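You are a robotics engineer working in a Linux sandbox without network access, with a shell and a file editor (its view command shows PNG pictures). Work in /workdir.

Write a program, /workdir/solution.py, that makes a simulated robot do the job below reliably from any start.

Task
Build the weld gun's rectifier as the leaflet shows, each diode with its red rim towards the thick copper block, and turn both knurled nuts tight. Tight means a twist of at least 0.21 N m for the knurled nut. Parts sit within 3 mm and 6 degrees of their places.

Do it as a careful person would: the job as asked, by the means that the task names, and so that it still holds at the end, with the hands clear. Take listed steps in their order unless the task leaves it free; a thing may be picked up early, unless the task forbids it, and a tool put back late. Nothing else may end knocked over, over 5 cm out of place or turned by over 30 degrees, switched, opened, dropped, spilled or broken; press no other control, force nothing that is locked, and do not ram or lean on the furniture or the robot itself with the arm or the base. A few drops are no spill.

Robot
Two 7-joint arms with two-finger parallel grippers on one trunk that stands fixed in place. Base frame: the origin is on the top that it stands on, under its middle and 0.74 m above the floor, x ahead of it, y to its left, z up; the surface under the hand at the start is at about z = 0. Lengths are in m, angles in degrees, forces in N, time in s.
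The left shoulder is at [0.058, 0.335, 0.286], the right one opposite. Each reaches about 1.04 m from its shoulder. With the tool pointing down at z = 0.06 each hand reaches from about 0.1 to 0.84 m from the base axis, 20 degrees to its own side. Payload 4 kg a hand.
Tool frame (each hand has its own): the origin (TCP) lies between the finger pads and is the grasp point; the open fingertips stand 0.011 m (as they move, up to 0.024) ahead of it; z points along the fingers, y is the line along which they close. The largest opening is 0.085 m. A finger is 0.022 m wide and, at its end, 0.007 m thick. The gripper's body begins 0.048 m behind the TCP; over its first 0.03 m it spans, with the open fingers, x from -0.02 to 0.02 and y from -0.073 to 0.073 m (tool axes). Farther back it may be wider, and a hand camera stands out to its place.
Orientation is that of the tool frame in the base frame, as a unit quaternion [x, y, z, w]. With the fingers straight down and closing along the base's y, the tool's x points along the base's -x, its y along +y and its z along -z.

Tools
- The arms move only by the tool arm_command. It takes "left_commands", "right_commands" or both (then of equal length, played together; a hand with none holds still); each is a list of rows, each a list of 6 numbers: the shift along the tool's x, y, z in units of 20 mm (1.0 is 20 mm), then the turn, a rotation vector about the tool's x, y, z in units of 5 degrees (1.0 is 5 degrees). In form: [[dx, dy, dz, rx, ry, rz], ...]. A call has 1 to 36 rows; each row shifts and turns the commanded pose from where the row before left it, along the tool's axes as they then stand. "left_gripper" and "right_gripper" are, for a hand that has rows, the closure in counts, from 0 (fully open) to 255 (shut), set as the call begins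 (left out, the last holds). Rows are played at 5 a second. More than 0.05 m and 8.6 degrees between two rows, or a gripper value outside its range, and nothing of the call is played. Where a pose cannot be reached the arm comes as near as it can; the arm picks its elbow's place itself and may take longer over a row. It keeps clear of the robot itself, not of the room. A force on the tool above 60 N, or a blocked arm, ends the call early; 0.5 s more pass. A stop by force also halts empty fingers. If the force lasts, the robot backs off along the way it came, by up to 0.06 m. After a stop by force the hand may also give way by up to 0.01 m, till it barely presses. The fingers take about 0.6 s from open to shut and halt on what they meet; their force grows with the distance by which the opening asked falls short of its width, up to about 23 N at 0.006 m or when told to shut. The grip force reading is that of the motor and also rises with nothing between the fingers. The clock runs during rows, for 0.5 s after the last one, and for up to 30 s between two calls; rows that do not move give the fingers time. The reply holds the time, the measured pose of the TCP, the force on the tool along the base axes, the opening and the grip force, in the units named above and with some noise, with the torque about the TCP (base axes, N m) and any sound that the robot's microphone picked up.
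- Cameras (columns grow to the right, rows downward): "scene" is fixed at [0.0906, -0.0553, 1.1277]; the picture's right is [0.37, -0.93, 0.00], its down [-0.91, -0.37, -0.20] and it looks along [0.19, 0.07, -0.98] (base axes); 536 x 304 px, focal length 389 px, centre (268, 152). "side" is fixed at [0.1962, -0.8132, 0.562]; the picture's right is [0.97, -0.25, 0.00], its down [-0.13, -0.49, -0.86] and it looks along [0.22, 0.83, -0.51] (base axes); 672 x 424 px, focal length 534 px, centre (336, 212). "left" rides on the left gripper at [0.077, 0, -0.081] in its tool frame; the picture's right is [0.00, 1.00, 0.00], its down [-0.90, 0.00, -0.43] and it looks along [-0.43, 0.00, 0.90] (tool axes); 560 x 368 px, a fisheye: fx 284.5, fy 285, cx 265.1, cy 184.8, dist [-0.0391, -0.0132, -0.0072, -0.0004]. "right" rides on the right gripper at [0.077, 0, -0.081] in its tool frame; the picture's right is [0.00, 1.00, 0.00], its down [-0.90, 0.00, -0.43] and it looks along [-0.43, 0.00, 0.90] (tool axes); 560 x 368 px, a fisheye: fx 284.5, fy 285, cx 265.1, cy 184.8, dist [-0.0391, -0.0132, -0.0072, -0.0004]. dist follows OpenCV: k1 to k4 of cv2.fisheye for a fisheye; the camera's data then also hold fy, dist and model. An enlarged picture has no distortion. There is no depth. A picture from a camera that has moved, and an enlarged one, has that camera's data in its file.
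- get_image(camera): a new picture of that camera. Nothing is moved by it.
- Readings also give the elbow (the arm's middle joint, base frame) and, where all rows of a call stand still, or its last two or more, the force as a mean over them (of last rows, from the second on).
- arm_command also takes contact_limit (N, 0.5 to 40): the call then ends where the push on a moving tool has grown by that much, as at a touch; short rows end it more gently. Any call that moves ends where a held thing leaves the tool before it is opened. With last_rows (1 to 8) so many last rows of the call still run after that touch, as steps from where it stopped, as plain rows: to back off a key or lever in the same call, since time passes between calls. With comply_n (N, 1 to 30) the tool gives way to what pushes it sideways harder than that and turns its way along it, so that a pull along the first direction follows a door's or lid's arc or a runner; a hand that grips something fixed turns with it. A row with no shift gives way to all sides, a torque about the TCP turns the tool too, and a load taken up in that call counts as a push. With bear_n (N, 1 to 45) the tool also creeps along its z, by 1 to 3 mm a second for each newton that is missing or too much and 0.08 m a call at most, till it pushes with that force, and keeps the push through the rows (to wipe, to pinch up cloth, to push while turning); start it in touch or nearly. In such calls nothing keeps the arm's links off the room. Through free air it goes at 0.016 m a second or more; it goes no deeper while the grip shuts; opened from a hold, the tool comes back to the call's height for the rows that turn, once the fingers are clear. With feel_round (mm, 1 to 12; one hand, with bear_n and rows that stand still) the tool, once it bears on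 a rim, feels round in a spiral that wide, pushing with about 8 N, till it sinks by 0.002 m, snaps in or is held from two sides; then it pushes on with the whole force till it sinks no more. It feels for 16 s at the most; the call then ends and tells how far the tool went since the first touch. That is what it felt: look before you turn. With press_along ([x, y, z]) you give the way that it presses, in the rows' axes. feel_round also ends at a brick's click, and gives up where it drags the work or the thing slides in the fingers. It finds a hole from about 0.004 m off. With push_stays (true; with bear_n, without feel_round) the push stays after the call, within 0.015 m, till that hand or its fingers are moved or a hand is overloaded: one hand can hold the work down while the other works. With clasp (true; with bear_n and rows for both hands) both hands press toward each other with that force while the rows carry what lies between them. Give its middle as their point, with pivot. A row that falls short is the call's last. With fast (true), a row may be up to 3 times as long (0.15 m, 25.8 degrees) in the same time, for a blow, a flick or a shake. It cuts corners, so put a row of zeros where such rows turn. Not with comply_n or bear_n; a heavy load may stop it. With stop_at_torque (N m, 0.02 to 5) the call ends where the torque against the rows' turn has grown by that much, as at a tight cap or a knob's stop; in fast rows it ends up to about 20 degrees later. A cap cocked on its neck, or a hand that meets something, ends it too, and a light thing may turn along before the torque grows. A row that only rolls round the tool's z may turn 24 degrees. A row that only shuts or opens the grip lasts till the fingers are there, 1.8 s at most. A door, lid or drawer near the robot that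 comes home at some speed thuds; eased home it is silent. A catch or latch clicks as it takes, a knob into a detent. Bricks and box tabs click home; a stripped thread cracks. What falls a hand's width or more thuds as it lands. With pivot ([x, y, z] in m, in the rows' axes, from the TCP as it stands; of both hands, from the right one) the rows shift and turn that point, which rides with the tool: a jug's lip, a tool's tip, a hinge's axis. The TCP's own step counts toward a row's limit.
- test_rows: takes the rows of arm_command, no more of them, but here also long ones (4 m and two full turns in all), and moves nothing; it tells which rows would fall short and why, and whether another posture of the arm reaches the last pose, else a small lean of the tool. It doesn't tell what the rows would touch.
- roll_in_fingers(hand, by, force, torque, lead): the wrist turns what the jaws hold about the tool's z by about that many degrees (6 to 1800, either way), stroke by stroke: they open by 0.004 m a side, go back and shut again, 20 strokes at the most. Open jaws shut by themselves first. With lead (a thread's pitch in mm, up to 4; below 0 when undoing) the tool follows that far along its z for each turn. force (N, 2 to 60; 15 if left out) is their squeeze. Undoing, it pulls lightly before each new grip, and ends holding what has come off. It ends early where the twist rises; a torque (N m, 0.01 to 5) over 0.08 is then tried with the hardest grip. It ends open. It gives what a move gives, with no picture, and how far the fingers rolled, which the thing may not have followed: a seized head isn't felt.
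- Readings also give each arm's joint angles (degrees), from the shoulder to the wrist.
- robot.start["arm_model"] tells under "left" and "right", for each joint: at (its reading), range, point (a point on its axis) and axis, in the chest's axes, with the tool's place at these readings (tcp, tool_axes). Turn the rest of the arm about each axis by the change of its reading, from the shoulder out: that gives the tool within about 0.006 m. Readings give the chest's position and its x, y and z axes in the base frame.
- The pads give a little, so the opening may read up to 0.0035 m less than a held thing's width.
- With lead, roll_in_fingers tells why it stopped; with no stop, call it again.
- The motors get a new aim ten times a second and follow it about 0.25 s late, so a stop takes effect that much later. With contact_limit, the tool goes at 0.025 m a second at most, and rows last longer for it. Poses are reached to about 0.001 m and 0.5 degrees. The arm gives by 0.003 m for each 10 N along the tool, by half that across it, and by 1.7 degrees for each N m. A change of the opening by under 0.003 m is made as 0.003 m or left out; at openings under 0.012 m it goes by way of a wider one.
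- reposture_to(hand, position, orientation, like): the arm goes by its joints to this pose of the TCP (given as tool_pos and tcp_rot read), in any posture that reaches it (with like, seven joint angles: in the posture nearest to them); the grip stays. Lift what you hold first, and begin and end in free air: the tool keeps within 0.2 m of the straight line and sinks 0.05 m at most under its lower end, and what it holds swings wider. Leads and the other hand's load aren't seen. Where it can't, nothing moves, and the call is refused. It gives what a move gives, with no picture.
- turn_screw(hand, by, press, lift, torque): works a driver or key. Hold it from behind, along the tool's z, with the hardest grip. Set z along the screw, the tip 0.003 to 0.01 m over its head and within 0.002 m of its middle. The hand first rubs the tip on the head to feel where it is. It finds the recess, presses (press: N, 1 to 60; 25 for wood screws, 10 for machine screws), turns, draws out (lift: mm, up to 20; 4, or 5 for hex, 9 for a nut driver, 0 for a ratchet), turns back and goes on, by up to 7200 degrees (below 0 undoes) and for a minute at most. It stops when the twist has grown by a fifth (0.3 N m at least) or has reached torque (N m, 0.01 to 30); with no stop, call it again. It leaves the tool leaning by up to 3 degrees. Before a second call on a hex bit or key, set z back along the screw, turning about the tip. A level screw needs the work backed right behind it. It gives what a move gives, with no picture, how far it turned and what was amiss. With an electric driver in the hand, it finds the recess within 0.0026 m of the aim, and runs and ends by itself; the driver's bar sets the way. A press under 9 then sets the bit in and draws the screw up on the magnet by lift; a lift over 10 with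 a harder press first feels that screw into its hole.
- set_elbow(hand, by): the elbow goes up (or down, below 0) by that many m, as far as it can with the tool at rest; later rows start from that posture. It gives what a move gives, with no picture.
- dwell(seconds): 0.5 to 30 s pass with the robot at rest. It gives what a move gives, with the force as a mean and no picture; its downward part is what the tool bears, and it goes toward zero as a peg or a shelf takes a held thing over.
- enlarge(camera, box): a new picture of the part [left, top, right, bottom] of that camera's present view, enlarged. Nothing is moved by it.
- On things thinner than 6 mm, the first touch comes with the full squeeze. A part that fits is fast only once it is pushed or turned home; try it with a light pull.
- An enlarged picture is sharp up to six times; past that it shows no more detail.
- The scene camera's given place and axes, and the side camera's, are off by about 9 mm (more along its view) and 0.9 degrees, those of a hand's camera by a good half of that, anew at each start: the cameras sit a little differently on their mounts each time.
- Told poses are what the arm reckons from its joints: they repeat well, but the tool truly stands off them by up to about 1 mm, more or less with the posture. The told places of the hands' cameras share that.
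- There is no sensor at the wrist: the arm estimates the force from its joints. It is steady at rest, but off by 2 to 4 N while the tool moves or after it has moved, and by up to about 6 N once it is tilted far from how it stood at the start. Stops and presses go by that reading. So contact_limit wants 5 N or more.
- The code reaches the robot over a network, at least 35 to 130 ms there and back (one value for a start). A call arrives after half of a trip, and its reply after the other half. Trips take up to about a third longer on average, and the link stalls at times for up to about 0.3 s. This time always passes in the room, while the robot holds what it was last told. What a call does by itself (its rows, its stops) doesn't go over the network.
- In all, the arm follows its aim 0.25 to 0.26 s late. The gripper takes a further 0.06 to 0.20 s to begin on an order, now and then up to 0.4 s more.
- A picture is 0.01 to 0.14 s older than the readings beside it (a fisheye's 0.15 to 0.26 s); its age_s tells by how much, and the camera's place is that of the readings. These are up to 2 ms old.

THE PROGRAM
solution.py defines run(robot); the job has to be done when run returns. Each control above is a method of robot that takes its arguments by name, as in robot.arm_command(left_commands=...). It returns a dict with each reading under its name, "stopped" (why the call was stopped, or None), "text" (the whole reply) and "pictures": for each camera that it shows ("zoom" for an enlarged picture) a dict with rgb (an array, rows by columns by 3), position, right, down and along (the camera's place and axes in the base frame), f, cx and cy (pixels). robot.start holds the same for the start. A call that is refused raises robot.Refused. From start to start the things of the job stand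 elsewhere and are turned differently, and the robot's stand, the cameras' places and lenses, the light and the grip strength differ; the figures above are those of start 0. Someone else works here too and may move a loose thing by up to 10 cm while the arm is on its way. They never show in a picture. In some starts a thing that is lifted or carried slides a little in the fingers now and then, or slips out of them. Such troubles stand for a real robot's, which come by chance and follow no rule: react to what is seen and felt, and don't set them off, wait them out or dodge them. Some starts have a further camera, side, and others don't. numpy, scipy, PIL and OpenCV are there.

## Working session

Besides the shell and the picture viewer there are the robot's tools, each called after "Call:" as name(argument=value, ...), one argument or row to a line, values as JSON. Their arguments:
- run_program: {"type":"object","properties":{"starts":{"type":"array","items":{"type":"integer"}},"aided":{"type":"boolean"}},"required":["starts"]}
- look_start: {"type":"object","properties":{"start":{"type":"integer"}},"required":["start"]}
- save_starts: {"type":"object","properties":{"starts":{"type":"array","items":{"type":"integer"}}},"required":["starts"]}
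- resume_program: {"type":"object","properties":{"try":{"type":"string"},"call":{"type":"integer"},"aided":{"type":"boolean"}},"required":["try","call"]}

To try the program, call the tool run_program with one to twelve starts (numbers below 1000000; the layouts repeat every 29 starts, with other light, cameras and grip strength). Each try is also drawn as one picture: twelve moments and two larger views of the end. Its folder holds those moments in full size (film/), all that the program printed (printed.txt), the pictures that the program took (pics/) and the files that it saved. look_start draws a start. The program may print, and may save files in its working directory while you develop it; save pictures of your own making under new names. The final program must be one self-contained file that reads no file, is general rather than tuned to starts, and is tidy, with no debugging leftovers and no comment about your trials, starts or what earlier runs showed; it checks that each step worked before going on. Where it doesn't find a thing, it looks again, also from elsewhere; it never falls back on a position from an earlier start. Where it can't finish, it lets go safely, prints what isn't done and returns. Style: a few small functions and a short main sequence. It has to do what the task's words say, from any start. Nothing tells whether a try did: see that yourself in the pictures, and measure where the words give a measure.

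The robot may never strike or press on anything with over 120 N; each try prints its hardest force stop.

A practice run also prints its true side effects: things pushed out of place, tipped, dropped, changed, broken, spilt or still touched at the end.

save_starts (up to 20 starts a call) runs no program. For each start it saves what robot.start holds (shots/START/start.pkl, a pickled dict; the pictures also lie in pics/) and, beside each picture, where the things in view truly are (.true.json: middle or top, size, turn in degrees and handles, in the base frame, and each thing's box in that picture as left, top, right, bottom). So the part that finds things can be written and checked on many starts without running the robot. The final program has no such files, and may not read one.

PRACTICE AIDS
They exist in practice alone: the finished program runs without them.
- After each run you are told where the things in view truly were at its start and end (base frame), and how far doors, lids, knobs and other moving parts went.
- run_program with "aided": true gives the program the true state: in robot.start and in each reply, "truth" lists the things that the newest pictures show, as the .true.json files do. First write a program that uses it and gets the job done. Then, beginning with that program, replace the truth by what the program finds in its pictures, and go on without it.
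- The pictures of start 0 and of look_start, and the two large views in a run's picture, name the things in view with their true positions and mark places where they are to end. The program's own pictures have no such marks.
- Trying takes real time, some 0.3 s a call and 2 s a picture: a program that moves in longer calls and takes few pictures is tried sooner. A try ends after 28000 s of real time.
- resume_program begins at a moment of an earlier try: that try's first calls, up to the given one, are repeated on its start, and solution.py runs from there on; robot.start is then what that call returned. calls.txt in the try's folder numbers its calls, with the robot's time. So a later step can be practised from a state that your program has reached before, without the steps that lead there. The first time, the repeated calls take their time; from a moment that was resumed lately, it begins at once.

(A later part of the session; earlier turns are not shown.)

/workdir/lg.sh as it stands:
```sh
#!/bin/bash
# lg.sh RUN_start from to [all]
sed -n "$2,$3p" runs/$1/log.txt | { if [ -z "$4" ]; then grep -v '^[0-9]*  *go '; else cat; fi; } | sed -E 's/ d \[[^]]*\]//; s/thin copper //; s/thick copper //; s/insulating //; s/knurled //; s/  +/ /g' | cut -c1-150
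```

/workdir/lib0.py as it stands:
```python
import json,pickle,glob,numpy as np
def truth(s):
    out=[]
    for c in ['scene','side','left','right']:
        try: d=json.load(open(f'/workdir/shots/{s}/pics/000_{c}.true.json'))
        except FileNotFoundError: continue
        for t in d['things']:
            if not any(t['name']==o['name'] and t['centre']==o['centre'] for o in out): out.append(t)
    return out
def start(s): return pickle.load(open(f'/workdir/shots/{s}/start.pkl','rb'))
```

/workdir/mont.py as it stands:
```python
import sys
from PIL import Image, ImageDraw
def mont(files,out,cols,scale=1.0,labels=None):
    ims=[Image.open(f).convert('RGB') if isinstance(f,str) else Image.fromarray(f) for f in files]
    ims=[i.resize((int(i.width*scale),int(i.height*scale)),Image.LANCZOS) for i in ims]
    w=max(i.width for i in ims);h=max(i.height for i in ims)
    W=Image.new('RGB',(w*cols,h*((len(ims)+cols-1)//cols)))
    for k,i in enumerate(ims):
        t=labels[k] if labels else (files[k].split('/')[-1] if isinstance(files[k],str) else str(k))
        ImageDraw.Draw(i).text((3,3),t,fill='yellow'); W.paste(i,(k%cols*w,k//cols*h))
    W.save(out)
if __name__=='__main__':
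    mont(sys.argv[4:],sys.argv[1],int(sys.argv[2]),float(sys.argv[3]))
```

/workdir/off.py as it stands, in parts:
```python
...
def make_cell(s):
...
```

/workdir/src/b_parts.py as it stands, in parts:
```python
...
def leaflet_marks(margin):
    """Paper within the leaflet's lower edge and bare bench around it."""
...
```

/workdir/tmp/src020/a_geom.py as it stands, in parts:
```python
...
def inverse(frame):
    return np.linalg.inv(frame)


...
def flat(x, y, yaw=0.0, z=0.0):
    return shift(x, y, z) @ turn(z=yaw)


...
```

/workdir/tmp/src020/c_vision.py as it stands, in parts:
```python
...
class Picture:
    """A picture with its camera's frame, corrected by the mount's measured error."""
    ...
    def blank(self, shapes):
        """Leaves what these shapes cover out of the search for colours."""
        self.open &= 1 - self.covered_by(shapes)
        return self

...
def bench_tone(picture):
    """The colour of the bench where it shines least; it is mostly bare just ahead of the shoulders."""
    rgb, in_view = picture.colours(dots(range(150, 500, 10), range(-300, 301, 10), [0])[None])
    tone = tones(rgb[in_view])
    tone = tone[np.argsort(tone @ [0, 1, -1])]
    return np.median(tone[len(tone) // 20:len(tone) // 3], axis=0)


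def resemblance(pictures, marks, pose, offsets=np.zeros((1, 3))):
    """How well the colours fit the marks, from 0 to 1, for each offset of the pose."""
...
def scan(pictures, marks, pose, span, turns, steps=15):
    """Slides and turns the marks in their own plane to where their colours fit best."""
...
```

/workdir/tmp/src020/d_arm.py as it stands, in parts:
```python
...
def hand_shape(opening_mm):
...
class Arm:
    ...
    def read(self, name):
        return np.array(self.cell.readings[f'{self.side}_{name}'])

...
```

Call:
run_program(
  starts=[133,134,135,136,137,138,139,140,141,142,143,144],
)

```text
start 133: the program ran to its end; ended at 1639 s after 712 calls; force stops 0; side effects: none; picture: runs/028_start133/film.png
truly, at the start (base frame, m): tie plate middle [0.279, -0.086, 0.056], turned -90.0 degrees; insulating sleeve middle [0.235, 0.119, 0.043], turned -90.0 degrees; insulating sleeve middle [0.235, 0.071, 0.043], turned -90.0 degrees; insulating board middle [0.429, 0.149, 0.016], turned -90.0 degrees; thin copper plate middle [0.14, 0.134, 0.006], turned -85.0 degrees; welding diode middle [0.359, -0.027, 0.007], turned 69.0 degrees; thick copper block middle [0.294, -0.225, 0.008], turned 82.0 degrees; welding diode middle [0.454, 0.004, 0.007], turned -121.0 degrees; thin copper plate middle [0.3, 0.102, 0.006], turned 89.0 degrees; thrust puck middle [0.189, -0.069, 0.007], turned -30.0 degrees; disc spring middle [0.43, -0.185, 0.017], turned -90.0 degrees; steel yoke middle [0.251, -0.422, 0.006], turned -79.0 degrees; knurled nut middle [0.069, -0.073, 0.009], turned 116.0 degrees; knurled nut middle [0.351, -0.366, 0.009], turned -136.0 degrees; leaflet middle [0.625, -0.006, 0.133], turned -86.0 degrees
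truly, at the end (base frame, m): tie plate middle [0.278, -0.086, 0.056], turned -91.0 degrees; insulating sleeve middle [0.278, -0.128, 0.05], turned -119.0 degrees; insulating sleeve middle [0.279, -0.044, 0.05], turned -95.0 degrees; insulating board middle [0.279, -0.086, 0.015], turned -91.0 degrees; thin copper plate middle [0.266, -0.086, 0.023], turned 89.0 degrees; welding diode middle [0.278, -0.086, 0.032], turned 98.0 degrees; thick copper block middle [0.291, -0.087, 0.047], turned 89.0 degrees; welding diode middle [0.278, -0.087, 0.058], turned -16.0 degrees; thin copper plate middle [0.267, -0.086, 0.071], turned 89.0 degrees; thrust puck middle [0.279, -0.086, 0.08], turned -76.0 degrees; disc spring middle [0.279, -0.086, 0.085], turned -76.0 degrees; steel yoke middle [0.279, -0.086, 0.094], turned -91.0 degrees; knurled nut middle [0.279, -0.044, 0.108], turned 107.0 degrees; knurled nut middle [0.278, -0.128, 0.108], turned -116.0 degrees

start 134: the program ran to its end; ended at 1596 s after 741 calls; force stops 0; side effects: none; picture: runs/028_start134/film.png
truly, at the start (base frame, m): tie plate middle [0.359, 0.111, 0.056], turned -73.0 degrees; insulating sleeve middle [0.235, 0.219, 0.043], turned -90.0 degrees; insulating sleeve middle [0.235, 0.171, 0.043], turned -90.0 degrees; insulating board middle [0.43, 0.25, 0.016], turned -90.0 degrees; thin copper plate middle [0.097, 0.104, 0.006], turned -180.0 degrees; welding diode middle [0.154, 0.247, 0.007], turned -38.0 degrees; thick copper block middle [0.215, -0.324, 0.008], turned 62.0 degrees; welding diode middle [0.178, 0.003, 0.007], turned 60.0 degrees; thin copper plate middle [0.219, 0.459, 0.006], turned -68.0 degrees; thrust puck middle [0.27, 0.1, 0.007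], turned 106.0 degrees; disc spring middle [0.43, -0.085, 0.017], turned -90.0 degrees; steel yoke middle [0.166, -0.132, 0.006], turned -147.0 degrees; knurled nut middle [0.064, -0.153, 0.009], turned 42.0 degrees; knurled nut middle [0.435, 0.008, 0.009], turned 136.0 degrees; leaflet middle [0.615, 0.073, 0.133], turned -86.0 degrees
truly, at the end (base frame, m): tie plate middle [0.357, 0.11, 0.056], turned -73.0 degrees; insulating sleeve middle [0.37, 0.07, 0.05], turned -109.0 degrees; insulating sleeve middle [0.345, 0.151, 0.05], turned -101.0 degrees; insulating board middle [0.358, 0.111, 0.015], turned -73.0 degrees; thin copper plate middle [0.347, 0.107, 0.023], turned 107.0 degrees; welding diode middle [0.358, 0.11, 0.058], turned 139.0 degrees; thick copper block middle [0.369, 0.113, 0.047], turned 107.0 degrees; welding diode middle [0.358, 0.11, 0.032], turned 77.0 degrees; thin copper plate middle [0.347, 0.106, 0.071], turned 107.0 degrees; thrust puck middle [0.359, 0.11, 0.08], turned -131.0 degrees; disc spring middle [0.359, 0.11, 0.085], turned -58.0 degrees; steel yoke middle [0.358, 0.111, 0.094], turned -73.0 degrees; knurled nut middle [0.345, 0.15, 0.108], turned 52.0 degrees; knurled nut middle [0.37, 0.07, 0.108], turned 115.0 degrees

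start 135: the program ran to its end; ended at 850 s after 506 calls; force stops 0; side effects: none; picture: runs/028_start135/film.png
truly, at the start (base frame, m): tie plate middle [0.317, -0.013, 0.056], turned 165.0 degrees; insulating sleeve middle [0.235, 0.169, 0.043], turned -90.0 degrees; insulating sleeve middle [0.235, 0.121, 0.043], turned -90.0 degrees; insulating board middle [0.43, 0.2, 0.016], turned -90.0 degrees; thin copper plate middle [0.332, 0.188, 0.006], turned -172.0 degrees; welding diode middle [0.245, 0.313, 0.007], turned -131.0 degrees; thick copper block middle [0.315, -0.167, 0.008], turned -27.0 degrees; welding diode middle [0.106, -0.015, 0.007], turned 114.0 degrees; thin copper plate middle [0.415, 0.375, 0.006], turned -157.0 degrees; thrust puck middle [0.058, -0.233, 0.007], turned -11.0 degrees; disc spring middle [0.43, -0.135, 0.017], turned -90.0 degrees; steel yoke middle [0.306, -0.368, 0.006], turned 153.0 degrees; knurled nut middle [0.462, -0.247, 0.009], turned 76.0 degrees; knurled nut middle [0.171, 0.053, 0.009], turned 65.0 degrees; leaflet middle [0.607, 0.055, 0.133], turned -86.0 degrees
truly, at the end (base frame, m): tie plate middle [0.318, -0.013, 0.056], turned 165.0 degrees; insulating sleeve middle [0.277, -0.003, 0.051], turned -101.0 degrees; insulating sleeve middle [0.358, -0.024, 0.05], turned -118.0 degrees; insulating board middle [0.318, -0.014, 0.015], turned 165.0 degrees; thin copper plate middle [0.315, -0.026, 0.071], turned 165.0 degrees; welding diode middle [0.316, -0.014, 0.032], turned 169.0 degrees; thick copper block middle [0.322, -0.002, 0.047], turned 165.0 degrees; welding diode middle [0.318, -0.013, 0.058], turned 137.0 degrees; thin copper plate middle [0.314, -0.026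, 0.023], turned 165.0 degrees; thrust puck middle [0.318, -0.014, 0.08], turned -132.0 degrees; disc spring middle [0.318, -0.015, 0.085], turned -90.0 degrees; steel yoke middle [0.306, -0.368, 0.006], turned 153.0 degrees; knurled nut middle [0.462, -0.247, 0.009], turned 76.0 degrees; knurled nut middle [0.171, 0.053, 0.009], turned 65.0 degrees
Not done: yoke, knurled nut, knurled nut, tightening both nuts; the yoke cannot be brought within reach.

start 136: the program ran to its end; ended at 64 s after 25 calls; force stops 0; side effects: none; picture: runs/028_start136/film.png
truly, at the start (base frame, m): tie plate middle [0.365, 0.126, 0.056], turned -54.0 degrees; insulating sleeve middle [0.235, 0.319, 0.043], turned -90.0 degrees; insulating sleeve middle [0.235, 0.271, 0.043], turned -90.0 degrees; insulating board middle [0.43, 0.35, 0.016], turned -90.0 degrees; thin copper plate middle [0.083, 0.117, 0.006], turned 159.0 degrees; welding diode middle [0.183, 0.252, 0.007], turned 167.0 degrees; thick copper block middle [0.38, -0.283, 0.008], turned 171.0 degrees; welding diode middle [0.254, 0.221, 0.007], turned 1.0 degrees; thin copper plate middle [0.232, 0.392, 0.006], turned 174.0 degrees; thrust puck middle [0.308, -0.042, 0.007], turned 32.0 degrees; disc spring middle [0.43, 0.015, 0.017], turned -90.0 degrees; steel yoke middle [0.455, -0.142, 0.006], turned 119.0 degrees; knurled nut middle [0.357, -0.196, 0.009], turned 80.0 degrees; knurled nut middle [0.263, 0.151, 0.009], turned -92.0 degrees; leaflet middle [0.579, 0.195, 0.133], turned -89.0 degrees
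truly, at the end (base frame, m): tie plate middle [0.365, 0.126, 0.056], turned -54.0 degrees; insulating sleeve middle [0.235, 0.319, 0.043], turned -90.0 degrees; insulating sleeve middle [0.235, 0.271, 0.043], turned -90.0 degrees; insulating board middle [0.43, 0.35, 0.016], turned -90.0 degrees; thin copper plate middle [0.083, 0.117, 0.006], turned 159.0 degrees; welding diode middle [0.183, 0.252, 0.007], turned 167.0 degrees; thick copper block middle [0.38, -0.283, 0.008], turned 171.0 degrees; welding diode middle [0.254, 0.221, 0.007], turned 1.0 degrees; thin copper plate middle [0.232, 0.392, 0.006], turned 174.0 degrees; thrust puck middle [0.308, -0.042, 0.007], turned 32.0 degrees; disc spring middle [0.43, 0.015, 0.017], turned -90.0 degrees; steel yoke middle [0.455, -0.142, 0.006], turned 119.0 degrees; knurled nut middle [0.357, -0.196, 0.009], turned 80.0 degrees; knurled nut middle [0.263, 0.151, 0.009], turned -92.0 degrees
Not done: sleeve, sleeve, insulating board, thin copper plate, diode, thick copper block, turned diode, thin copper plate, thrust puck, disc spring, yoke, knurled nut, knurled nut, tightening both nuts; the leaflet was not found.

start 137: the program ran to its end; ended at 2440 s after 1017 calls; force stops 0; side effects: none; picture: runs/028_start137/film.png
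truly, at the start (base frame, m): tie plate middle [0.115, 0.09, 0.056], turned 101.0 degrees; insulating sleeve middle [0.235, 0.219, 0.043], turned -90.0 degrees; insulating sleeve middle [0.235, 0.171, 0.043], turned -90.0 degrees; insulating board middle [0.43, 0.25, 0.016], turned -90.0 degrees; thin copper plate middle [0.337, 0.235, 0.006], turned -71.0 degrees; welding diode middle [0.257, 0.098, 0.007], turned -78.0 degrees; thick copper block middle [0.317, -0.015, 0.008], turned -76.0 degrees; welding diode middle [0.249, -0.152, 0.007], turned -54.0 degrees; thin copper plate middle [0.295, 0.376, 0.006], turned 166.0 degrees; thrust puck middle [0.287, -0.294, 0.007], turned -62.0 degrees; disc spring middle [0.43, -0.085, 0.017], turned -90.0 degrees; steel yoke middle [0.435, -0.252, 0.006], turned 2.0 degrees; knurled nut middle [0.146, -0.242, 0.009], turned -141.0 degrees; knurled nut middle [0.462, -0.189, 0.009], turned 109.0 degrees; leaflet middle [0.62, 0.075, 0.133], turned -79.0 degrees
truly, at the end (base frame, m): tie plate middle [0.116, 0.088, 0.056], turned 100.0 degrees; insulating sleeve middle [0.123, 0.047, 0.05], turned -77.0 degrees; insulating sleeve middle [0.108, 0.13, 0.05], turned -76.0 degrees; insulating board middle [0.115, 0.088, 0.015], turned -80.0 degrees; thin copper plate middle [0.104, 0.087, 0.023], turned 100.0 degrees; welding diode middle [0.116, 0.089, 0.032], turned -51.0 degrees; thick copper block middle [0.128, 0.091, 0.047], turned 100.0 degrees; welding diode middle [0.116, 0.089, 0.058], turned -56.0 degrees; thin copper plate middle [0.105, 0.087, 0.071], turned 100.0 degrees; thrust puck middle [0.116, 0.088, 0.08], turned -68.0 degrees; disc spring middle [0.116, 0.088, 0.085], turned -65.0 degrees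; steel yoke middle [0.116, 0.088, 0.094], turned 100.0 degrees; knurled nut middle [0.108, 0.129, 0.108], turned -98.0 degrees; knurled nut middle [0.123, 0.046, 0.108], turned 159.0 degrees

start 138: the program ran to its end; ended at 1478 s after 1016 calls; force stops 0; side effects: none; picture: runs/028_start138/film.png
truly, at the start (base frame, m): tie plate middle [0.538, -0.225, 0.056], turned -60.0 degrees; insulating sleeve middle [0.431, -0.115, 0.043], turned 0.0 degrees; insulating sleeve middle [0.479, -0.115, 0.043], turned 0.0 degrees; insulating board middle [0.4, 0.08, 0.016], turned 0.0 degrees; thin copper plate middle [0.152, 0.053, 0.006], turned 37.0 degrees; welding diode middle [0.285, -0.027, 0.007], turned 75.0 degrees; thick copper block middle [0.657, -0.014, 0.008], turned 5.0 degrees; welding diode middle [0.917, 0.053, 0.007], turned -105.0 degrees; thin copper plate middle [0.407, -0.213, 0.006], turned 110.0 degrees; thrust puck middle [0.752, -0.229, 0.007], turned 115.0 degrees; disc spring middle [0.733, 0.08, 0.017], turned 3.0 degrees; steel yoke middle [0.849, -0.291, 0.006], turned -95.0 degrees; knurled nut middle [0.847, 0.035, 0.009], turned 72.0 degrees; knurled nut middle [0.676, -0.182, 0.009], turned 10.0 degrees; leaflet middle [0.543, 0.25, 0.133], turned 8.0 degrees
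truly, at the end (base frame, m): tie plate middle [0.534, -0.226, 0.056], turned -60.0 degrees; insulating sleeve middle [0.555, -0.263, 0.05], turned 7.0 degrees; insulating sleeve middle [0.513, -0.19, 0.05], turned 7.0 degrees; insulating board middle [0.534, -0.228, 0.015], turned -60.0 degrees; thin copper plate middle [0.152, 0.053, 0.006], turned 37.0 degrees; welding diode middle [0.401, 0.0, 0.007], turned 165.0 degrees; thick copper block middle [0.523, -0.234, 0.025], turned -60.0 degrees; welding diode middle [0.917, 0.053, 0.007], turned -105.0 degrees; thin copper plate middle [0.407, -0.213, 0.006], turned 110.0 degrees; thrust puck middle [0.752, -0.229, 0.007], turned 115.0 degrees; disc spring middle [0.733, 0.08, 0.017], turned 3.0 degrees; steel yoke middle [0.849, -0.291, 0.006], turned -95.0 degrees; knurled nut middle [0.847, 0.035, 0.009], turned 72.0 degrees; knurled nut middle [0.676, -0.182, 0.009], turned 10.0 degrees
Not done: diode, thick copper block, turned diode, thin copper plate, thrust puck, disc spring, yoke, knurled nut, knurled nut, tightening both nuts; the tie plate is not where it was.

start 139: the program ran to its end; ended at 1693 s after 703 calls; force stops 0; side effects: none; picture: runs/028_start139/film.png
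truly, at the start (base frame, m): tie plate middle [0.327, 0.117, 0.056], turned 40.0 degrees; insulating sleeve middle [0.235, 0.219, 0.043], turned -90.0 degrees; insulating sleeve middle [0.235, 0.171, 0.043], turned -90.0 degrees; insulating board middle [0.43, 0.25, 0.016], turned -90.0 degrees; thin copper plate middle [0.339, 0.237, 0.006], turned 175.0 degrees; welding diode middle [0.187, 0.074, 0.007], turned 57.0 degrees; thick copper block middle [0.185, -0.174, 0.008], turned -156.0 degrees; welding diode middle [0.323, 0.003, 0.007], turned -139.0 degrees; thin copper plate middle [0.395, 0.407, 0.006], turned 32.0 degrees; thrust puck middle [0.111, 0.0, 0.007], turned -75.0 degrees; disc spring middle [0.43, -0.085, 0.017], turned -90.0 degrees; steel yoke middle [0.305, -0.293, 0.006], turned -7.0 degrees; knurled nut middle [0.4, -0.327, 0.009], turned 163.0 degrees; knurled nut middle [0.321, -0.108, 0.009], turned 57.0 degrees; leaflet middle [0.587, 0.095, 0.133], turned -89.0 degrees
truly, at the end (base frame, m): tie plate middle [0.328, 0.116, 0.056], turned 38.0 degrees; insulating sleeve middle [0.295, 0.091, 0.05], turned -113.0 degrees; insulating sleeve middle [0.361, 0.143, 0.05], turned -110.0 degrees; insulating board middle [0.329, 0.117, 0.015], turned -141.0 degrees; thin copper plate middle [0.321, 0.126, 0.071], turned 38.0 degrees; welding diode middle [0.328, 0.117, 0.032], turned 125.0 degrees; thick copper block middle [0.336, 0.107, 0.047], turned 38.0 degrees; welding diode middle [0.329, 0.117, 0.058], turned -81.0 degrees; thin copper plate middle [0.321, 0.126, 0.023], turned 38.0 degrees; thrust puck middle [0.329, 0.117, 0.08], turned -51.0 degrees; disc spring middle [0.328, 0.117, 0.085], turned -67.0 degrees; steel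 yoke middle [0.329, 0.116, 0.094], turned 38.0 degrees; knurled nut middle [0.295, 0.09, 0.108], turned -167.0 degrees; knurled nut middle [0.361, 0.142, 0.108], turned 43.0 degrees

start 140: the program ran to its end; ended at 2415 s after 1001 calls; force stops 0; side effects: none; picture: runs/028_start140/film.png
truly, at the start (base frame, m): tie plate middle [0.272, -0.022, 0.056], turned -157.0 degrees; insulating sleeve middle [0.235, 0.219, 0.043], turned -90.0 degrees; insulating sleeve middle [0.235, 0.171, 0.043], turned -90.0 degrees; insulating board middle [0.43, 0.25, 0.016], turned -90.0 degrees; thin copper plate middle [0.157, 0.156, 0.006], turned 85.0 degrees; welding diode middle [0.372, 0.424, 0.007], turned 68.0 degrees; thick copper block middle [0.318, 0.128, 0.008], turned -108.0 degrees; welding diode middle [0.411, 0.098, 0.007], turned -7.0 degrees; thin copper plate middle [0.328, 0.301, 0.006], turned -177.0 degrees; thrust puck middle [0.36, -0.27, 0.007], turned 35.0 degrees; disc spring middle [0.43, -0.085, 0.017], turned -90.0 degrees; steel yoke middle [0.178, -0.281, 0.006], turned -169.0 degrees; knurled nut middle [0.143, -0.129, 0.009], turned -173.0 degrees; knurled nut middle [0.45, -0.168, 0.009], turned 114.0 degrees; leaflet middle [0.592, 0.116, 0.133], turned -84.0 degrees
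truly, at the end (base frame, m): tie plate middle [0.274, -0.023, 0.056], turned -158.0 degrees; insulating sleeve middle [0.235, -0.038, 0.05], turned -110.0 degrees; insulating sleeve middle [0.313, -0.007, 0.05], turned -109.0 degrees; insulating board middle [0.274, -0.022, 0.015], turned -158.0 degrees; thin copper plate middle [0.27, -0.011, 0.071], turned 22.0 degrees; welding diode middle [0.273, -0.023, 0.032], turned 45.0 degrees; thick copper block middle [0.279, -0.034, 0.047], turned 22.0 degrees; welding diode middle [0.275, -0.023, 0.058], turned -125.0 degrees; thin copper plate middle [0.269, -0.012, 0.023], turned 22.0 degrees; thrust puck middle [0.275, -0.022, 0.08], turned 72.0 degrees; disc spring middle [0.275, -0.022, 0.085], turned -53.0 degrees; steel yoke middle [0.274, -0.024, 0.094], turned 22.0 degrees; knurled nut middle [0.313, -0.007, 0.108], turned -174.0 degrees; knurled nut middle [0.235, -0.039, 0.108], turned 68.0 degrees

start 141: the program ran to its end; ended at 2156 s after 867 calls; force stops 0; side effects: none; picture: runs/028_start141/film.png
truly, at the start (base frame, m): tie plate middle [0.187, -0.239, 0.056], turned -80.0 degrees; insulating sleeve middle [0.235, 0.219, 0.043], turned -90.0 degrees; insulating sleeve middle [0.235, 0.171, 0.043], turned -90.0 degrees; insulating board middle [0.43, 0.25, 0.016], turned -90.0 degrees; thin copper plate middle [0.18, 0.321, 0.006], turned -67.0 degrees; welding diode middle [0.245, 0.109, 0.007], turned -96.0 degrees; thick copper block middle [0.134, 0.083, 0.008], turned -19.0 degrees; welding diode middle [0.443, -0.275, 0.007], turned 30.0 degrees; thin copper plate middle [0.318, 0.223, 0.006], turned -1.0 degrees; thrust puck middle [0.289, -0.138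, 0.007], turned 82.0 degrees; disc spring middle [0.43, -0.085, 0.017], turned -90.0 degrees; steel yoke middle [0.341, 0.049, 0.006], turned -123.0 degrees; knurled nut middle [0.24, -0.003, 0.009], turned -8.0 degrees; knurled nut middle [0.22, -0.057, 0.009], turned -2.0 degrees; leaflet middle [0.591, 0.158, 0.133], turned -90.0 degrees
truly, at the end (base frame, m): tie plate middle [0.369, -0.195, 0.056], turned -137.0 degrees; insulating sleeve middle [0.399, -0.167, 0.05], turned 156.0 degrees; insulating sleeve middle [0.338, -0.225, 0.05], turned 159.0 degrees; insulating board middle [0.369, -0.196, 0.015], turned -137.0 degrees; thin copper plate middle [0.18, 0.321, 0.006], turned -67.0 degrees; welding diode middle [0.245, 0.109, 0.007], turned -96.0 degrees; thick copper block middle [0.377, -0.205, 0.047], turned 44.0 degrees; welding diode middle [0.368, -0.195, 0.032], turned -63.0 degrees; thin copper plate middle [0.361, -0.186, 0.023], turned 43.0 degrees; thrust puck middle [0.289, -0.138, 0.007], turned 82.0 degrees; disc spring middle [0.43, -0.085, 0.017], turned -90.0 degrees; steel yoke middle [0.341, 0.049, 0.006], turned -123.0 degrees; knurled nut middle [0.24, -0.003, 0.009], turned -8.0 degrees; knurled nut middle [0.22, -0.057, 0.009], turned -2.0 degrees
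Not done: thick copper block, turned diode, thin copper plate, thrust puck, disc spring, yoke, knurled nut, knurled nut, tightening both nuts; the tie plate is not where it was.

start 142: the program ran to its end; ended at 3204 s after 1192 calls; force stops 0; side effects: none; picture: runs/028_start142/film.png
truly, at the start (base frame, m): tie plate middle [0.3, 0.153, 0.056], turned -168.0 degrees; insulating sleeve middle [0.235, 0.269, 0.043], turned -90.0 degrees; insulating sleeve middle [0.235, 0.221, 0.043], turned -90.0 degrees; insulating board middle [0.43, 0.3, 0.016], turned -90.0 degrees; thin copper plate middle [0.354, 0.299, 0.006], turned -62.0 degrees; welding diode middle [0.157, 0.448, 0.007], turned 24.0 degrees; thick copper block middle [0.295, -0.015, 0.008], turned 8.0 degrees; welding diode middle [0.156, -0.001, 0.007], turned -72.0 degrees; thin copper plate middle [0.434, 0.467, 0.006], turned -140.0 degrees; thrust puck middle [0.175, 0.216, 0.007], turned -68.0 degrees; disc spring middle [0.43, -0.035, 0.017], turned -90.0 degrees; steel yoke middle [0.41, 0.117, 0.006], turned -87.0 degrees; knurled nut middle [0.37, -0.211, 0.009], turned -176.0 degrees; knurled nut middle [0.207, -0.228, 0.009], turned 85.0 degrees; leaflet middle [0.608, 0.002, 0.133], turned -89.0 degrees
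truly, at the end (base frame, m): tie plate middle [0.3, 0.152, 0.056], turned -169.0 degrees; insulating sleeve middle [0.259, 0.144, 0.05], turned -94.0 degrees; insulating sleeve middle [0.341, 0.16, 0.05], turned -105.0 degrees; insulating board middle [0.301, 0.152, 0.015], turned 12.0 degrees; thin copper plate middle [0.354, 0.299, 0.006], turned -62.0 degrees; welding diode middle [0.162, 0.447, 0.007], turned 26.0 degrees; thick copper block middle [0.303, 0.14, 0.047], turned 11.0 degrees; welding diode middle [0.298, 0.152, 0.032], turned -15.0 degrees; thin copper plate middle [0.296, 0.164, 0.023], turned 11.0 degrees; thrust puck middle [0.175, 0.216, 0.007], turned -68.0 degrees; disc spring middle [0.43, -0.035, 0.017], turned -90.0 degrees; steel yoke middle [0.41, 0.117, 0.006], turned -87.0 degrees; knurled nut middle [0.37, -0.211, 0.009], turned -176.0 degrees; knurled nut middle [0.207, -0.228, 0.009], turned 85.0 degrees
EXC TimeoutError('cap')

start 143: the program ran to its end; ended at 2887 s after 1133 calls; force stops 11, the hardest at 70 N; side effects: none; picture: runs/028_start143/film.png
truly, at the start (base frame, m): tie plate middle [0.701, -0.039, 0.056], turned -3.0 degrees; insulating sleeve middle [0.431, -0.115, 0.043], turned 0.0 degrees; insulating sleeve middle [0.479, -0.115, 0.043], turned 0.0 degrees; insulating board middle [0.4, 0.08, 0.016], turned 0.0 degrees; thin copper plate middle [0.432, -0.014, 0.006], turned -154.0 degrees; welding diode middle [0.48, -0.224, 0.007], turned 75.0 degrees; thick copper block middle [0.752, -0.204, 0.008], turned 135.0 degrees; welding diode middle [0.569, -0.044, 0.007], turned -124.0 degrees; thin copper plate middle [0.237, -0.049, 0.006], turned -102.0 degrees; thrust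 puck middle [0.645, -0.199, 0.007], turned 83.0 degrees; disc spring middle [0.735, 0.08, 0.017], turned 0.0 degrees; steel yoke middle [0.986, -0.056, 0.006], turned -155.0 degrees; knurled nut middle [0.884, 0.001, 0.009], turned 86.0 degrees; knurled nut middle [0.845, 0.094, 0.009], turned -63.0 degrees; leaflet middle [0.563, 0.286, 0.133], turned -13.0 degrees
truly, at the end (base frame, m): tie plate middle [0.628, -0.113, 0.056], turned 7.0 degrees; insulating sleeve middle [0.587, -0.119, 0.05], turned -5.0 degrees; insulating sleeve middle [0.671, -0.107, 0.05], turned -7.0 degrees; insulating board middle [0.63, -0.112, 0.015], turned 8.0 degrees; thin copper plate middle [0.628, -0.101, 0.023], turned 8.0 degrees; welding diode middle [0.629, -0.113, 0.032], turned 82.0 degrees; thick copper block middle [0.631, -0.125, 0.047], turned 8.0 degrees; welding diode middle [0.629, -0.113, 0.058], turned 8.0 degrees; thin copper plate middle [0.627, -0.102, 0.071], turned 8.0 degrees; thrust puck middle [0.629, -0.114, 0.08], turned 165.0 degrees; disc spring middle [0.629, -0.114, 0.085], turned -22.0 degrees; steel yoke middle [0.628, -0.113, 0.094], turned -173.0 degrees; knurled nut middle [0.67, -0.108, 0.108], turned 25.0 degrees; knurled nut middle [0.587, -0.119, 0.108], turned -90.0 degrees

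start 144: the program ran to its end; ended at 1675 s after 757 calls; force stops 0; side effects: none; picture: runs/028_start144/film.png
truly, at the start (base frame, m): tie plate middle [0.698, -0.157, 0.056], turned 172.0 degrees; insulating sleeve middle [0.431, -0.115, 0.043], turned 0.0 degrees; insulating sleeve middle [0.479, -0.115, 0.043], turned 0.0 degrees; insulating board middle [0.4, 0.08, 0.016], turned 0.0 degrees; thin copper plate middle [0.44, -0.027, 0.006], turned -17.0 degrees; welding diode middle [0.554, 0.002, 0.007], turned -8.0 degrees; thick copper block middle [0.833, -0.148, 0.008], turned 69.0 degrees; welding diode middle [0.742, -0.03, 0.007], turned 47.0 degrees; thin copper plate middle [0.212, 0.067, 0.006], turned 103.0 degrees; thrust puck middle [0.604, -0.238, 0.007], turned -14.0 degrees; disc spring middle [0.735, 0.08, 0.017], turned 0.0 degrees; steel yoke middle [0.94, 0.065, 0.006], turned 110.0 degrees; knurled nut middle [0.607, -0.086, 0.009], turned 114.0 degrees; knurled nut middle [0.582, 0.078, 0.009], turned -43.0 degrees; leaflet middle [0.693, 0.282, 0.133], turned 2.0 degrees
truly, at the end (base frame, m): tie plate middle [0.659, -0.158, 0.056], turned 171.0 degrees; insulating sleeve middle [0.702, -0.164, 0.05], turned -6.0 degrees; insulating sleeve middle [0.618, -0.152, 0.05], turned -7.0 degrees; insulating board middle [0.66, -0.158, 0.015], turned -8.0 degrees; thin copper plate middle [0.658, -0.169, 0.071], turned 172.0 degrees; welding diode middle [0.66, -0.158, 0.032], turned -17.0 degrees; thick copper block middle [0.661, -0.146, 0.047], turned 172.0 degrees; welding diode middle [0.66, -0.158, 0.058], turned -98.0 degrees; thin copper plate middle [0.658, -0.17, 0.023], turned 172.0 degrees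; thrust puck middle [0.66, -0.158, 0.08], turned -23.0 degrees; disc spring middle [0.66, -0.158, 0.085], turned -69.0 degrees; steel yoke middle [0.659, -0.158, 0.094], turned 172.0 degrees; knurled nut middle [0.618, -0.152, 0.108], turned -26.0 degrees; knurled nut middle [0.701, -0.164, 0.108], turned -93.0 degrees
```

```bash
cd /workdir; for s in 133 134 135 136 137 138 139 140 141 142 143 144; do echo "== $s"; grep -E "TROUBLE|SLIDE" runs/028_start$s/log.txt | sed -E 's/^([0-9]+) TROUBLE (the )?/\1 /' | cut -c1-70 | awk '{t=$1; $1=""; if($0==p){n++} else {if(p!="")printf "%s%s%s; ", t0,p,(n>1?" x" n:""); p=$0;n=1;t0=t}} END{printf "%s%s%s\n", t0,p,(n>1?" x" n:"")}'; done; grep -h TWIST runs/028_start133/log.txt | cut -c1-150 | head -12
```

```text
== 133
539 SLIDE thin copper plate left (313.4 132.1 22.9 y89.0 t0.0) (353.4
== 134
323 thin copper plate is not where it was
== 135
716 yoke cannot be brought within reach x30
== 136

== 137
293 thin copper plate is not where it was; 507 right hand did not get there: stopped in row 10 (right hand): the; 1218 turned diode was not found; 1284 left hand did not get there: None
== 138
329 thin copper plate is not where it was; 516 diode does not go down to its place x2; 689 tie plate is not where it was; 819 diode does not go down to its place x3; 1145 diode caught on a stud; 1267 diode does not go down to its place x2; 1450 tie plate is not where it was
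== 139
152 sleeve is not where it was
== 140
492 diode is not where it was; 1232 turned diode was not found; 1543 left hand did not get there: None
== 141
120 SLIDE tie plate left (191.3 -280.9 93.7 y9.7 t0.0) (231.3 -280.9 9; 485 thick copper block has shifted in the fingers; 496 left hand did not get there: None; 574 tie plate is not where it was x26
== 142
436 diode did not come up; 1188 turned diode was not found x3
== 143
138 SLIDE tie plate right (659.1 -39.0 93.7 y-93.1 t0.0) (624.1 -99.6; 179 SLIDE tie plate right (704.6 -84.9 93.7 y99.6 t0.0) (670.0 -104.9; 369 thin copper plate is not where it was; 632 left hand did not get there: stopped in row 8 (left hand): the hel; 947 thin copper plate was not found; 1224 thick copper block did not come up; 1802 yoke did not come up; 1918 knurled nut did not come up; 2356 right hand did not get there: stopped in row 16 (right hand): the
== 144
139 SLIDE tie plate right (740.1 -163.5 93.7 y81.8 t0.0) (700.1 -163.5; 416 thick copper block is not where it was; 785 SLIDE yoke left (932.0 68.7 26.5 y-40.5 t45.0) (890.2 65.3 29.5 y-
1452 TWIST 0.400 stopped in row 4 (left hand): the torque grew by the amount asked; the commanded pose is now the measured one (278.0 -127.6 130.0 y-6
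1457 TWIST 0.400 stopped in row 3 (left hand): the torque grew by the amount asked; the commanded pose is now the measured one (277.9 -127.9 130.1 y-6
1469 TWIST 0.400 None (278.9 -127.1 129.7 y-138.3 t0.3) 28.100 20.5 
1481 TWIST 0.400 None (278.9 -127.0 129.4 y-138.4 t0.3) 27.700 20.3 
1488 TWIST 0.400 stopped in row 5 (left hand): the torque grew by the amount asked; the commanded pose is now the measured one (277.9 -127.2 129.9 y-7
1501 TWIST 0.400 None (278.7 -127.3 130.3 y-138.9 t0.3) 27.700 20.5 
1511 TWIST 0.400 stopped in row 14 (left hand): the torque grew by the amount asked; the commanded pose is now the measured one (278.4 -127.0 130.2 y-
1550 TWIST 0.400 stopped in row 8 (left hand): the torque grew by the amount asked; the commanded pose is now the measured one (278.5 -43.6 131.1 y-84
1560 TWIST 0.400 None (278.1 -44.1 131.7 y-139.1 t0.4) 27.700 21.1 
1573 TWIST 0.400 None (278.2 -44.0 131.5 y-139.0 t0.3) 27.700 20.8 
1586 TWIST 0.400 None (278.6 -43.9 131.4 y-138.7 t0.4) 27.700 20.7 
1599 TWIST 0.400 None (278.8 -43.8 131.6 y-138.7 t0.1) 27.700 20.9 
```

```bash
cd /workdir && for s in 133 134 137 139 140 143 144; do echo "== $s" $(grep -E "TWIST|ROLL|PICK|grip . knurled" runs/028_start$s/log.txt | awk '/grip . knurled/{printf " |"} /ROLL/{printf ($3=="None"?".":"R")} /TWIST/{printf " %s%s", substr($3,3,2), ($4=="None"?"-":($4=="False"?"F":"S")); f=$NF} END{print " F=" f}'); done; cat runs/028_start136/log.txt | cut -c1-120; ls runs/028_start136/pics
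```

```text
== 133 |....................... |........................ |..R 40S 40S 40- 40- 40S 40- 40S |R 40S 40- 40- 40- 40- 40S 40- F=21.1
== 134 |....................... |...................... |.R 40S 40S 40S 40S 40S 40- 40S |..R 40S 40S 40S 40S 40S 40S 40- F=26.2
== 137 |........................R | |........................R |R 40- 40S 40S 40- 40S 40- 40S |R 40S 40S 40S 40S 40S 40S 40S F=32.1
== 139 |........................R |........................R |R 40- 40- 40S 40S 40S 40- 40S |R 40- 40- 40- 40S 40S 40S 40- F=25.7
== 140 |........................ |....................... |R 40S 40- 40- 40- 40- 40S 40S |.R 40S 40S 40S 40S 40- 40S 40S F=26.8
== 143 | | |........................R | |........................R |R 40S 40S 40S 40S 40S 40- 40S |R 40S 40S 40S 40S 40- 40S 40S F=31.9
== 144 |........................ |...................... |R 40S 40S 40S 40S 40S 40S 40S |..R 40S 40S 40S 40S 40S 40S 40S F=41.0
9  go r (658.4 -330.0 724.1 y0.0 t62.0) elbow 0.02 [-11   9 -15  49   5  60  -2] 
10  unwound right [-1  8 -1 50  0 60  0] 
17  go l (360.0 200.0 460.0 y0.0 t20.0) elbow 0.05 [ -6 -12 -28  90   2  81 -23] 
20  go l (560.0 200.0 480.0 y0.0 t42.0) elbow 0.01 [ -6   2 -31  87  22  54 -32] 
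23  go l (658.4 330.0 724.1 y0.0 t62.0) elbow 0.03 [-21   9 -28  50  10  60  -4] 
25  unwound left [-3  8 -4 50  1 60  0] 
29  go r (360.0 -200.0 460.0 y0.0 t20.0) elbow 0.02 [ 12 -11 -15  91   7  82 -27] 
32  go r (560.0 -200.0 480.0 y0.0 t42.0) elbow 0.01 [ 10   1 -14  88  20  53 -31] 
32 leaflet (487.5 202.1 0.0 y1.0 t0.0) 0.051 
37  go r (658.4 -330.0 724.1 y0.0 t62.0) elbow 0.01 [-5  8 -6 50  1 60  0] 
41  go l (420.0 360.0 420.0 y-40.0 t5.0) elbow 0.01 [-12   4  -4  82  -3  90  47] 
44  go l (300.0 20.0 420.0 y-70.0 t15.0) elbow 0.01 [ 18   1 -30  87  -5  78  22] 
49  go l (658.4 330.0 724.1 y0.0 t62.0) elbow 0.01 [-4  8 -5 49  1 60  0] 
53  go r (420.0 -360.0 420.0 y40.0 t5.0) elbow 0.01 [-14   4  -6  82  -3  91  47] 
57  go r (300.0 -20.0 420.0 y70.0 t15.0) elbow 0.01 [ 16   1 -32  87  -5  78  22] 
57 leaflet (487.5 204.2 0.0 y0.0 t0.0) 0.057 
64  go r (658.4 -330.0 724.1 y0.0 t62.0) elbow 0.01 [-5  8 -7 49  2 60 -1] 
64 real 108 cpu 5 
000_left.json
000_left.png
000_right.json
000_right.png
000_scene.json
000_scene.png
000_side.json
000_side.png
008_left.json
008_left.png
010_left.json
010_left.png
016_right.json
016_right.png
018_right.json
018_right.png
022_left.json
022_left.png
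025_left.json
025_left.png
029_right.json
029_right.png
031_right.json
031_right.png
```

```bash
cd /workdir && python3 mont.py tmp/o.png 2 1 runs/028_start136/pics/0{08_left,10_left,16_right,18_right}.png; grep -h leaflet runs/0{18,19,20,28}_*/log.txt | awk '{print $NF}' | sort -n | tr '\n' ' '
```

```text
0.051 0.057 0.080 0.084 0.095 0.129 0.137 0.139 0.142 0.149 0.152 0.172 0.177 0.188 0.193 0.193 0.195 0.196 0.210 0.214 0.217 0.226 0.227 0.230 0.243 0.260 0.289 0.299 0.299 0.299 0.303 0.305 0.306 0.316 0.336 0.354 0.419 
```

View /workdir/tmp/o.png

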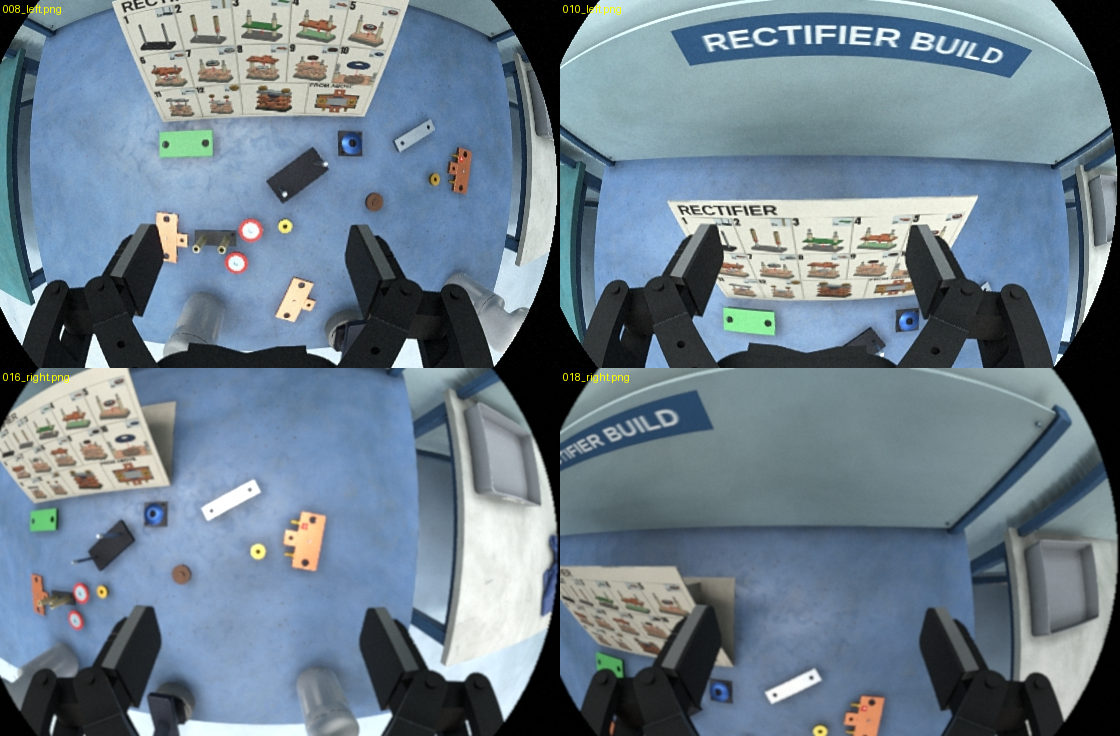

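```bash
cd /workdir && cat rl.py | head -40; cat > tmp/l1.py <<'EOF'
exec(open('/workdir/off.py').read())
import json,os,sys
from PIL import Image
def load(f):
    d=json.load(open(f[:-4]+'.json')); d['rgb']=np.array(Image.open(f).convert('RGB')); return d
for r in sorted(glob.glob('runs/028_*')+glob.glob('runs/020_*')+glob.glob('runs/018_*')):
    fs=[f for f in sorted(glob.glob(r+'/pics/*.png')) if ('left' in f or 'right' in f) and '/000_' not in f][:4]
    pics=[];bench={}
    for f in fs:
        d=load(f); side='left' if 'left' in f else 'right'
        p=Picture(d); tool=p.told@inverse(make_cell(0).arms[0].camera) if not 'CAM' in globals() else p.told@inverse(CAM)
        CAM=inverse(tool)@p.told
        p.blank([(hand_shape(85),tool)]); bench.setdefault(side,bench_tone(p)); p.bench=bench[side]; pics.append(p)
    pose,s0=scan(pics, leaflet_marks(30), flat(0.6, 0), 0.45, np.arange(-120, 121, 8), 37)
    pose,s1=scan(pics, leaflet_marks(8), pose, 0.05, np.arange(-10, 11), 25)
    print(r[-3:],'%.2f %.3f'%(s0,s1),np.array([resemblance(pics,[m],pose)[0] for m in leaflet_marks(8)]).round(2),'m18 %.2f'%resemblance(pics,leaflet_marks(18),pose)[0],flush=True)
EOF
python3 tmp/l1.py
```

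```text
exec(open('/workdir/ins.py').read())
import json
from PIL import Image
def load(f,mount=np.eye(4)):
    d=json.load(open(f[:-4]+'.json')); d['rgb']=np.array(Image.open(f).convert('RGB')); return Picture(d,mount),d
class Run:
    def __init__(s,run):
        s.run=run='runs/'+run; s.L=open(run+'/log.txt').read().split('\n'); s.mount={}; s.seen={}; k=0; side=None
        s.Z=sorted(glob.glob(run+'/pics/*zoom.png'),key=lambda f:int(f.split('/')[-1].split('_')[0]))
        for i,l in enumerate(s.L):
            m=re.search(r'see (\w) ([a-z ]+) \((\S+) (\S+) (\S+) y(\S+) t(\S+)\).*score (\S+) #(\d+)',l)
            if m:
                side=m.group(1); v=list(map(float,m.groups()[2:8]))
                s.seen[int(m.group(9))]=dict(line=i,side=side,kind=ALLK[m.group(2)],pose=flat(v[0]*MM,v[1]*MM,v[3],v[2]*MM),tilt=v[4],score=v[5],zoom=k,t=int(l.split()[0])); k+=1
            elif 'INSPECT' in l:
                k+=len(pickle.load(open(run+'/insp%03d.pkl'%int(l.split('#')[-1]),'rb'))['pics'])
            if ' mount ' in l: s.mount[side]=twist(np.array(l.split('[')[1].split(']')[0].split(),float)*[MM,MM,MM,1,1,1])
        s.bench={}
    def pic(s,n):
        e=s.seen[n]; p,d=load(s.Z[e['zoom']],s.mount[e['side']]); side={'l':'left','r':'right'}[e['side']]
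        if side not in s.bench:
            f=[f for f in sorted(glob.glob(s.run+'/pics/*_%s.png'%side)) if not f.split('/')[-1].startswith('000')][0]; s.bench[side]=bench_tone(load(f)[0])
        p.bench=s.bench[side]; r=R(); r.start=start(0); s.cam=Cell(r).arms[0].camera
        p.tool=p.told@inverse(s.cam)
        return p
110 0.24 0.337 [0.95 0.97 0.54 0.67 1.   1.  ] m18 0.36
111 0.26 0.283 [0.76 1.   0.54 0.78 0.94 0.94] m18 0.39
112 0.14 0.118 [0.49 0.88 0.42 0.72 0.96 0.95] m18 0.31
113 0.23 0.289 [0.97 0.94 0.67 0.5  0.99 1.  ] m18 0.24
114 0.44 0.243 [0.6  1.   0.83 0.49 1.   0.99] m18 0.68
115 0.38 0.299 [0.85 1.   1.   0.41 1.   0.87] m18 0.64
116 0.35 0.137 [0.83 0.81 0.35 0.58 0.99 1.  ] m18 0.33
117 0.25 0.260 [0.85 0.85 0.55 0.72 0.94 0.96] m18 0.25
118 0.39 0.192 [0.8  0.64 0.65 0.73 0.84 0.93] m18 0.40
119 0.28 0.276 [0.82 0.81 0.77 0.67 0.98 0.83] m18 0.39
120 0.27 0.177 [0.65 0.91 0.53 0.63 0.99 0.9 ] m18 0.23
121 0.37 0.203 [0.82 1.   0.52 0.67 0.75 0.95] m18 0.41
113 0.21 0.303 [0.95 0.94 0.67 0.54 1.   0.94] m18 0.23
122 0.35 0.195 [0.82 1.   0.45 0.67 0.79 1.  ] m18 0.46
123 0.45 0.316 [0.89 1.   0.94 0.56 1.   0.68] m18 0.75
124 0.29 0.210 [0.8  0.97 0.35 0.78 1.   1.  ] m18 0.49
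125 0.23 0.084 [0.56 0.9  0.67 0.5  0.94 0.53] m18 0.12
126 0.44 0.222 [0.84 1.   0.86 0.33 1.   0.97] m18 0.64
127 0.24 0.194 [0.72 0.88 0.44 0.78 0.98 0.92] m18 0.29
128 0.08 0.086 [0.56 0.99 0.56 0.63 0.67 0.67] m18 0.12
129 0.25 0.299 [0.97 0.98 0.62 0.5  1.   1.  ] m18 0.29
130 0.30 0.382 [0.81 0.98 0.62 0.83 0.93 1.  ] m18 0.47
131 0.24 0.185 [0.77 0.84 0.59 0.67 0.83 1.  ] m18 0.34
132 0.34 0.193 [0.71 1.   0.77 0.39 1.   0.92] m18 0.49
133 0.28 0.139 [0.63 0.68 0.61 0.58 1.   0.9 ] m18 0.21
134 0.26 0.196 [0.81 0.72 0.5  0.72 0.98 0.95] m18 0.25
135 0.22 0.153 [0.69 1.   0.63 0.56 0.9  0.75] m18 0.29
136 0.07 0.049 [0.63 0.77 0.26 0.69 0.65 0.87] m18 0.10
137 0.20 0.149 [0.87 0.93 0.47 0.65 0.87 0.7 ] m18 0.34
138 0.43 0.188 [0.84 1.   1.   0.5  0.5  0.89] m18 0.53
139 0.17 0.212 [0.79 0.86 0.47 0.78 0.86 1.  ] m18 0.37
140 0.33 0.301 [0.76 0.97 0.64 0.78 0.83 1.  ] m18 0.35
141 0.18 0.082 [0.66 0.97 0.41 0.78 0.47 0.87] m18 0.20
142 0.40 0.305 [0.88 1.   0.57 0.63 0.99 0.97] m18 0.34
143 0.31 0.128 [0.71 0.94 0.67 0.34 0.95 0.88] m18 0.38
144 0.49 0.129 [0.67 0.77 1.   0.51 1.   0.49] m18 0.30
```

```bash
cd /workdir && ./lg.sh 028_start138 60 130 | grep -v "mount" | cut -c1-130
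```

```text
108 see l board (399.6 80.7 13.2 y0.2 t0.5) score 0.88 #22
113 see l board (399.5 80.9 14.0 y0.2 t1.2) score 0.73 #23
116 see l board (399.2 80.3 13.9 y-0.2 t0.1) score 0.92 #24
119 see l tie plate (532.7 -220.2 -0.0 y116.6 t0.0) score 0.13 #25
119 see l block (653.1 -1.0 -0.0 y-175.1 t0.0) score 0.44 #26
119 see l block (158.4 45.2 -0.0 y37.0 t0.0) score 0.00 #27
119 see l plate (655.2 -2.6 0.0 y-175.1 t0.0) score 0.46 #28
119 see l plate (156.5 43.8 -0.1 y37.0 t0.0) score 0.83 #29
119 see l board (398.2 80.8 13.9 y0.0 t0.0) score 0.83 #30
119 see l diode (283.2 -26.1 -0.0 y0.0 t0.0) score 0.89 #31
119 see l yoke (845.2 -289.0 -0.0 y84.9 t0.0) score 0.54 #32
119 see l thrust puck (748.6 -226.6 0.0 y0.0 t0.0) score 0.41 #33
119 see l disc spring (730.8 81.1 14.0 y0.0 t0.0) score 0.68 #34
119 see l nut (674.2 -180.3 -0.0 y0.0 t0.0) score 0.60 #35
119 see l sleeve (477.4 -113.8 6.0 y0.0 t0.0) score 0.64 #36
126 see l diode (913.7 54.8 -0.0 y0.0 t0.0) score 0.82 #37
126 see l thrust puck (746.2 -219.3 -0.0 y0.0 t0.0) score 0.06 #38
126 see l nut (844.5 36.2 -0.0 y0.0 t0.0) score 0.64 #39
126 see l sleeve (660.4 -138.3 6.0 y0.0 t0.0) score 0.10 #40
133 unwound left [ 1 8 1 49 -1 61 1] 
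136 see r tie plate (537.0 -225.8 -0.1 y119.1 t0.0) score 0.70 #41
136 see r block (425.7 -204.5 -0.0 y118.6 t0.0) score 0.01 #42
136 see r thrust puck (749.7 -231.1 -0.0 y0.0 t0.0) score 0.50 #43
136 see r sleeve (430.2 -115.3 6.0 y0.0 t0.0) score 0.86 #44
144 see r block (419.0 -210.8 -0.0 y109.9 t0.0) score 0.00 #45
148 see r block (426.1 -210.5 -0.0 y98.3 t0.0) score 0.03 #46
154 see r block (418.8 -209.9 -0.1 y109.9 t0.0) score 0.00 #47
164 unwound right [ 0 8 0 50 -1 60 0] 
169 see l block (428.2 -203.5 -0.0 y104.7 t0.0) score 0.04 #48
179 PICK sleeve right (430.2 -115.3 74.7 y30.0 t0.0) lean 0 0.012 
189 unwound left [-2 8 -2 50 0 60 0] 
194 see r sleeve (431.7 -115.0 6.0 y30.0 t0.0) score 0.90 #49
196 see r sleeve (432.0 -114.8 6.0 y30.0 t0.0) score 0.84 #50
203 grip r sleeve 13.600 (431.4 -114.9 74.9 y30.0 t0.3) [0.7 0.1 1.3] 
205 see r sleeve (430.9 -114.2 54.0 y30.0 t0.8) score 0.87 #51
210 see r sleeve (556.9 -262.7 124.9 y14.1 t0.4) score 0.98 #52
210 see r tie plate (537.7 -224.8 0.4 y119.5 t0.0) score 0.80 #53
214 see r sleeve (558.2 -261.7 115.6 y14.6 t0.3) score 0.95 #54
214 see r tie plate (537.6 -224.9 0.9 y119.5 t0.0) score 0.78 #55
218 see r sleeve (558.7 -261.4 105.6 y14.6 t0.3) score 0.96 #56
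218 seat sleeve True 93.101 (558.7 -261.4 105.6 y14.6 t0.3) [-0.1 -0.9 1. ] 
227 low r (558.9 -261.6 13.6 y14.5 t0.2) [0.4 0.3 1.5] 
227 see r sleeve (558.4 -261.4 14.2 y14.5 t1.1) score 0.93 #57
227 seat sleeve True 1.674 (558.4 -261.4 14.2 y14.5 t1.1) [0.4 0.3 1.5] 
231 see r sleeve (557.8 -261.6 13.0 y14.5 t0.8) score 0.85 #58
231 PICK sleeve right (477.4 -113.8 74.7 y30.0 t0.0) lean 0 0.012 
236 see r sleeve (479.7 -115.0 6.0 y30.0 t0.0) score 0.88 #59
238 see r sleeve (479.7 -115.0 6.0 y30.0 t0.0) score 0.82 #60
```

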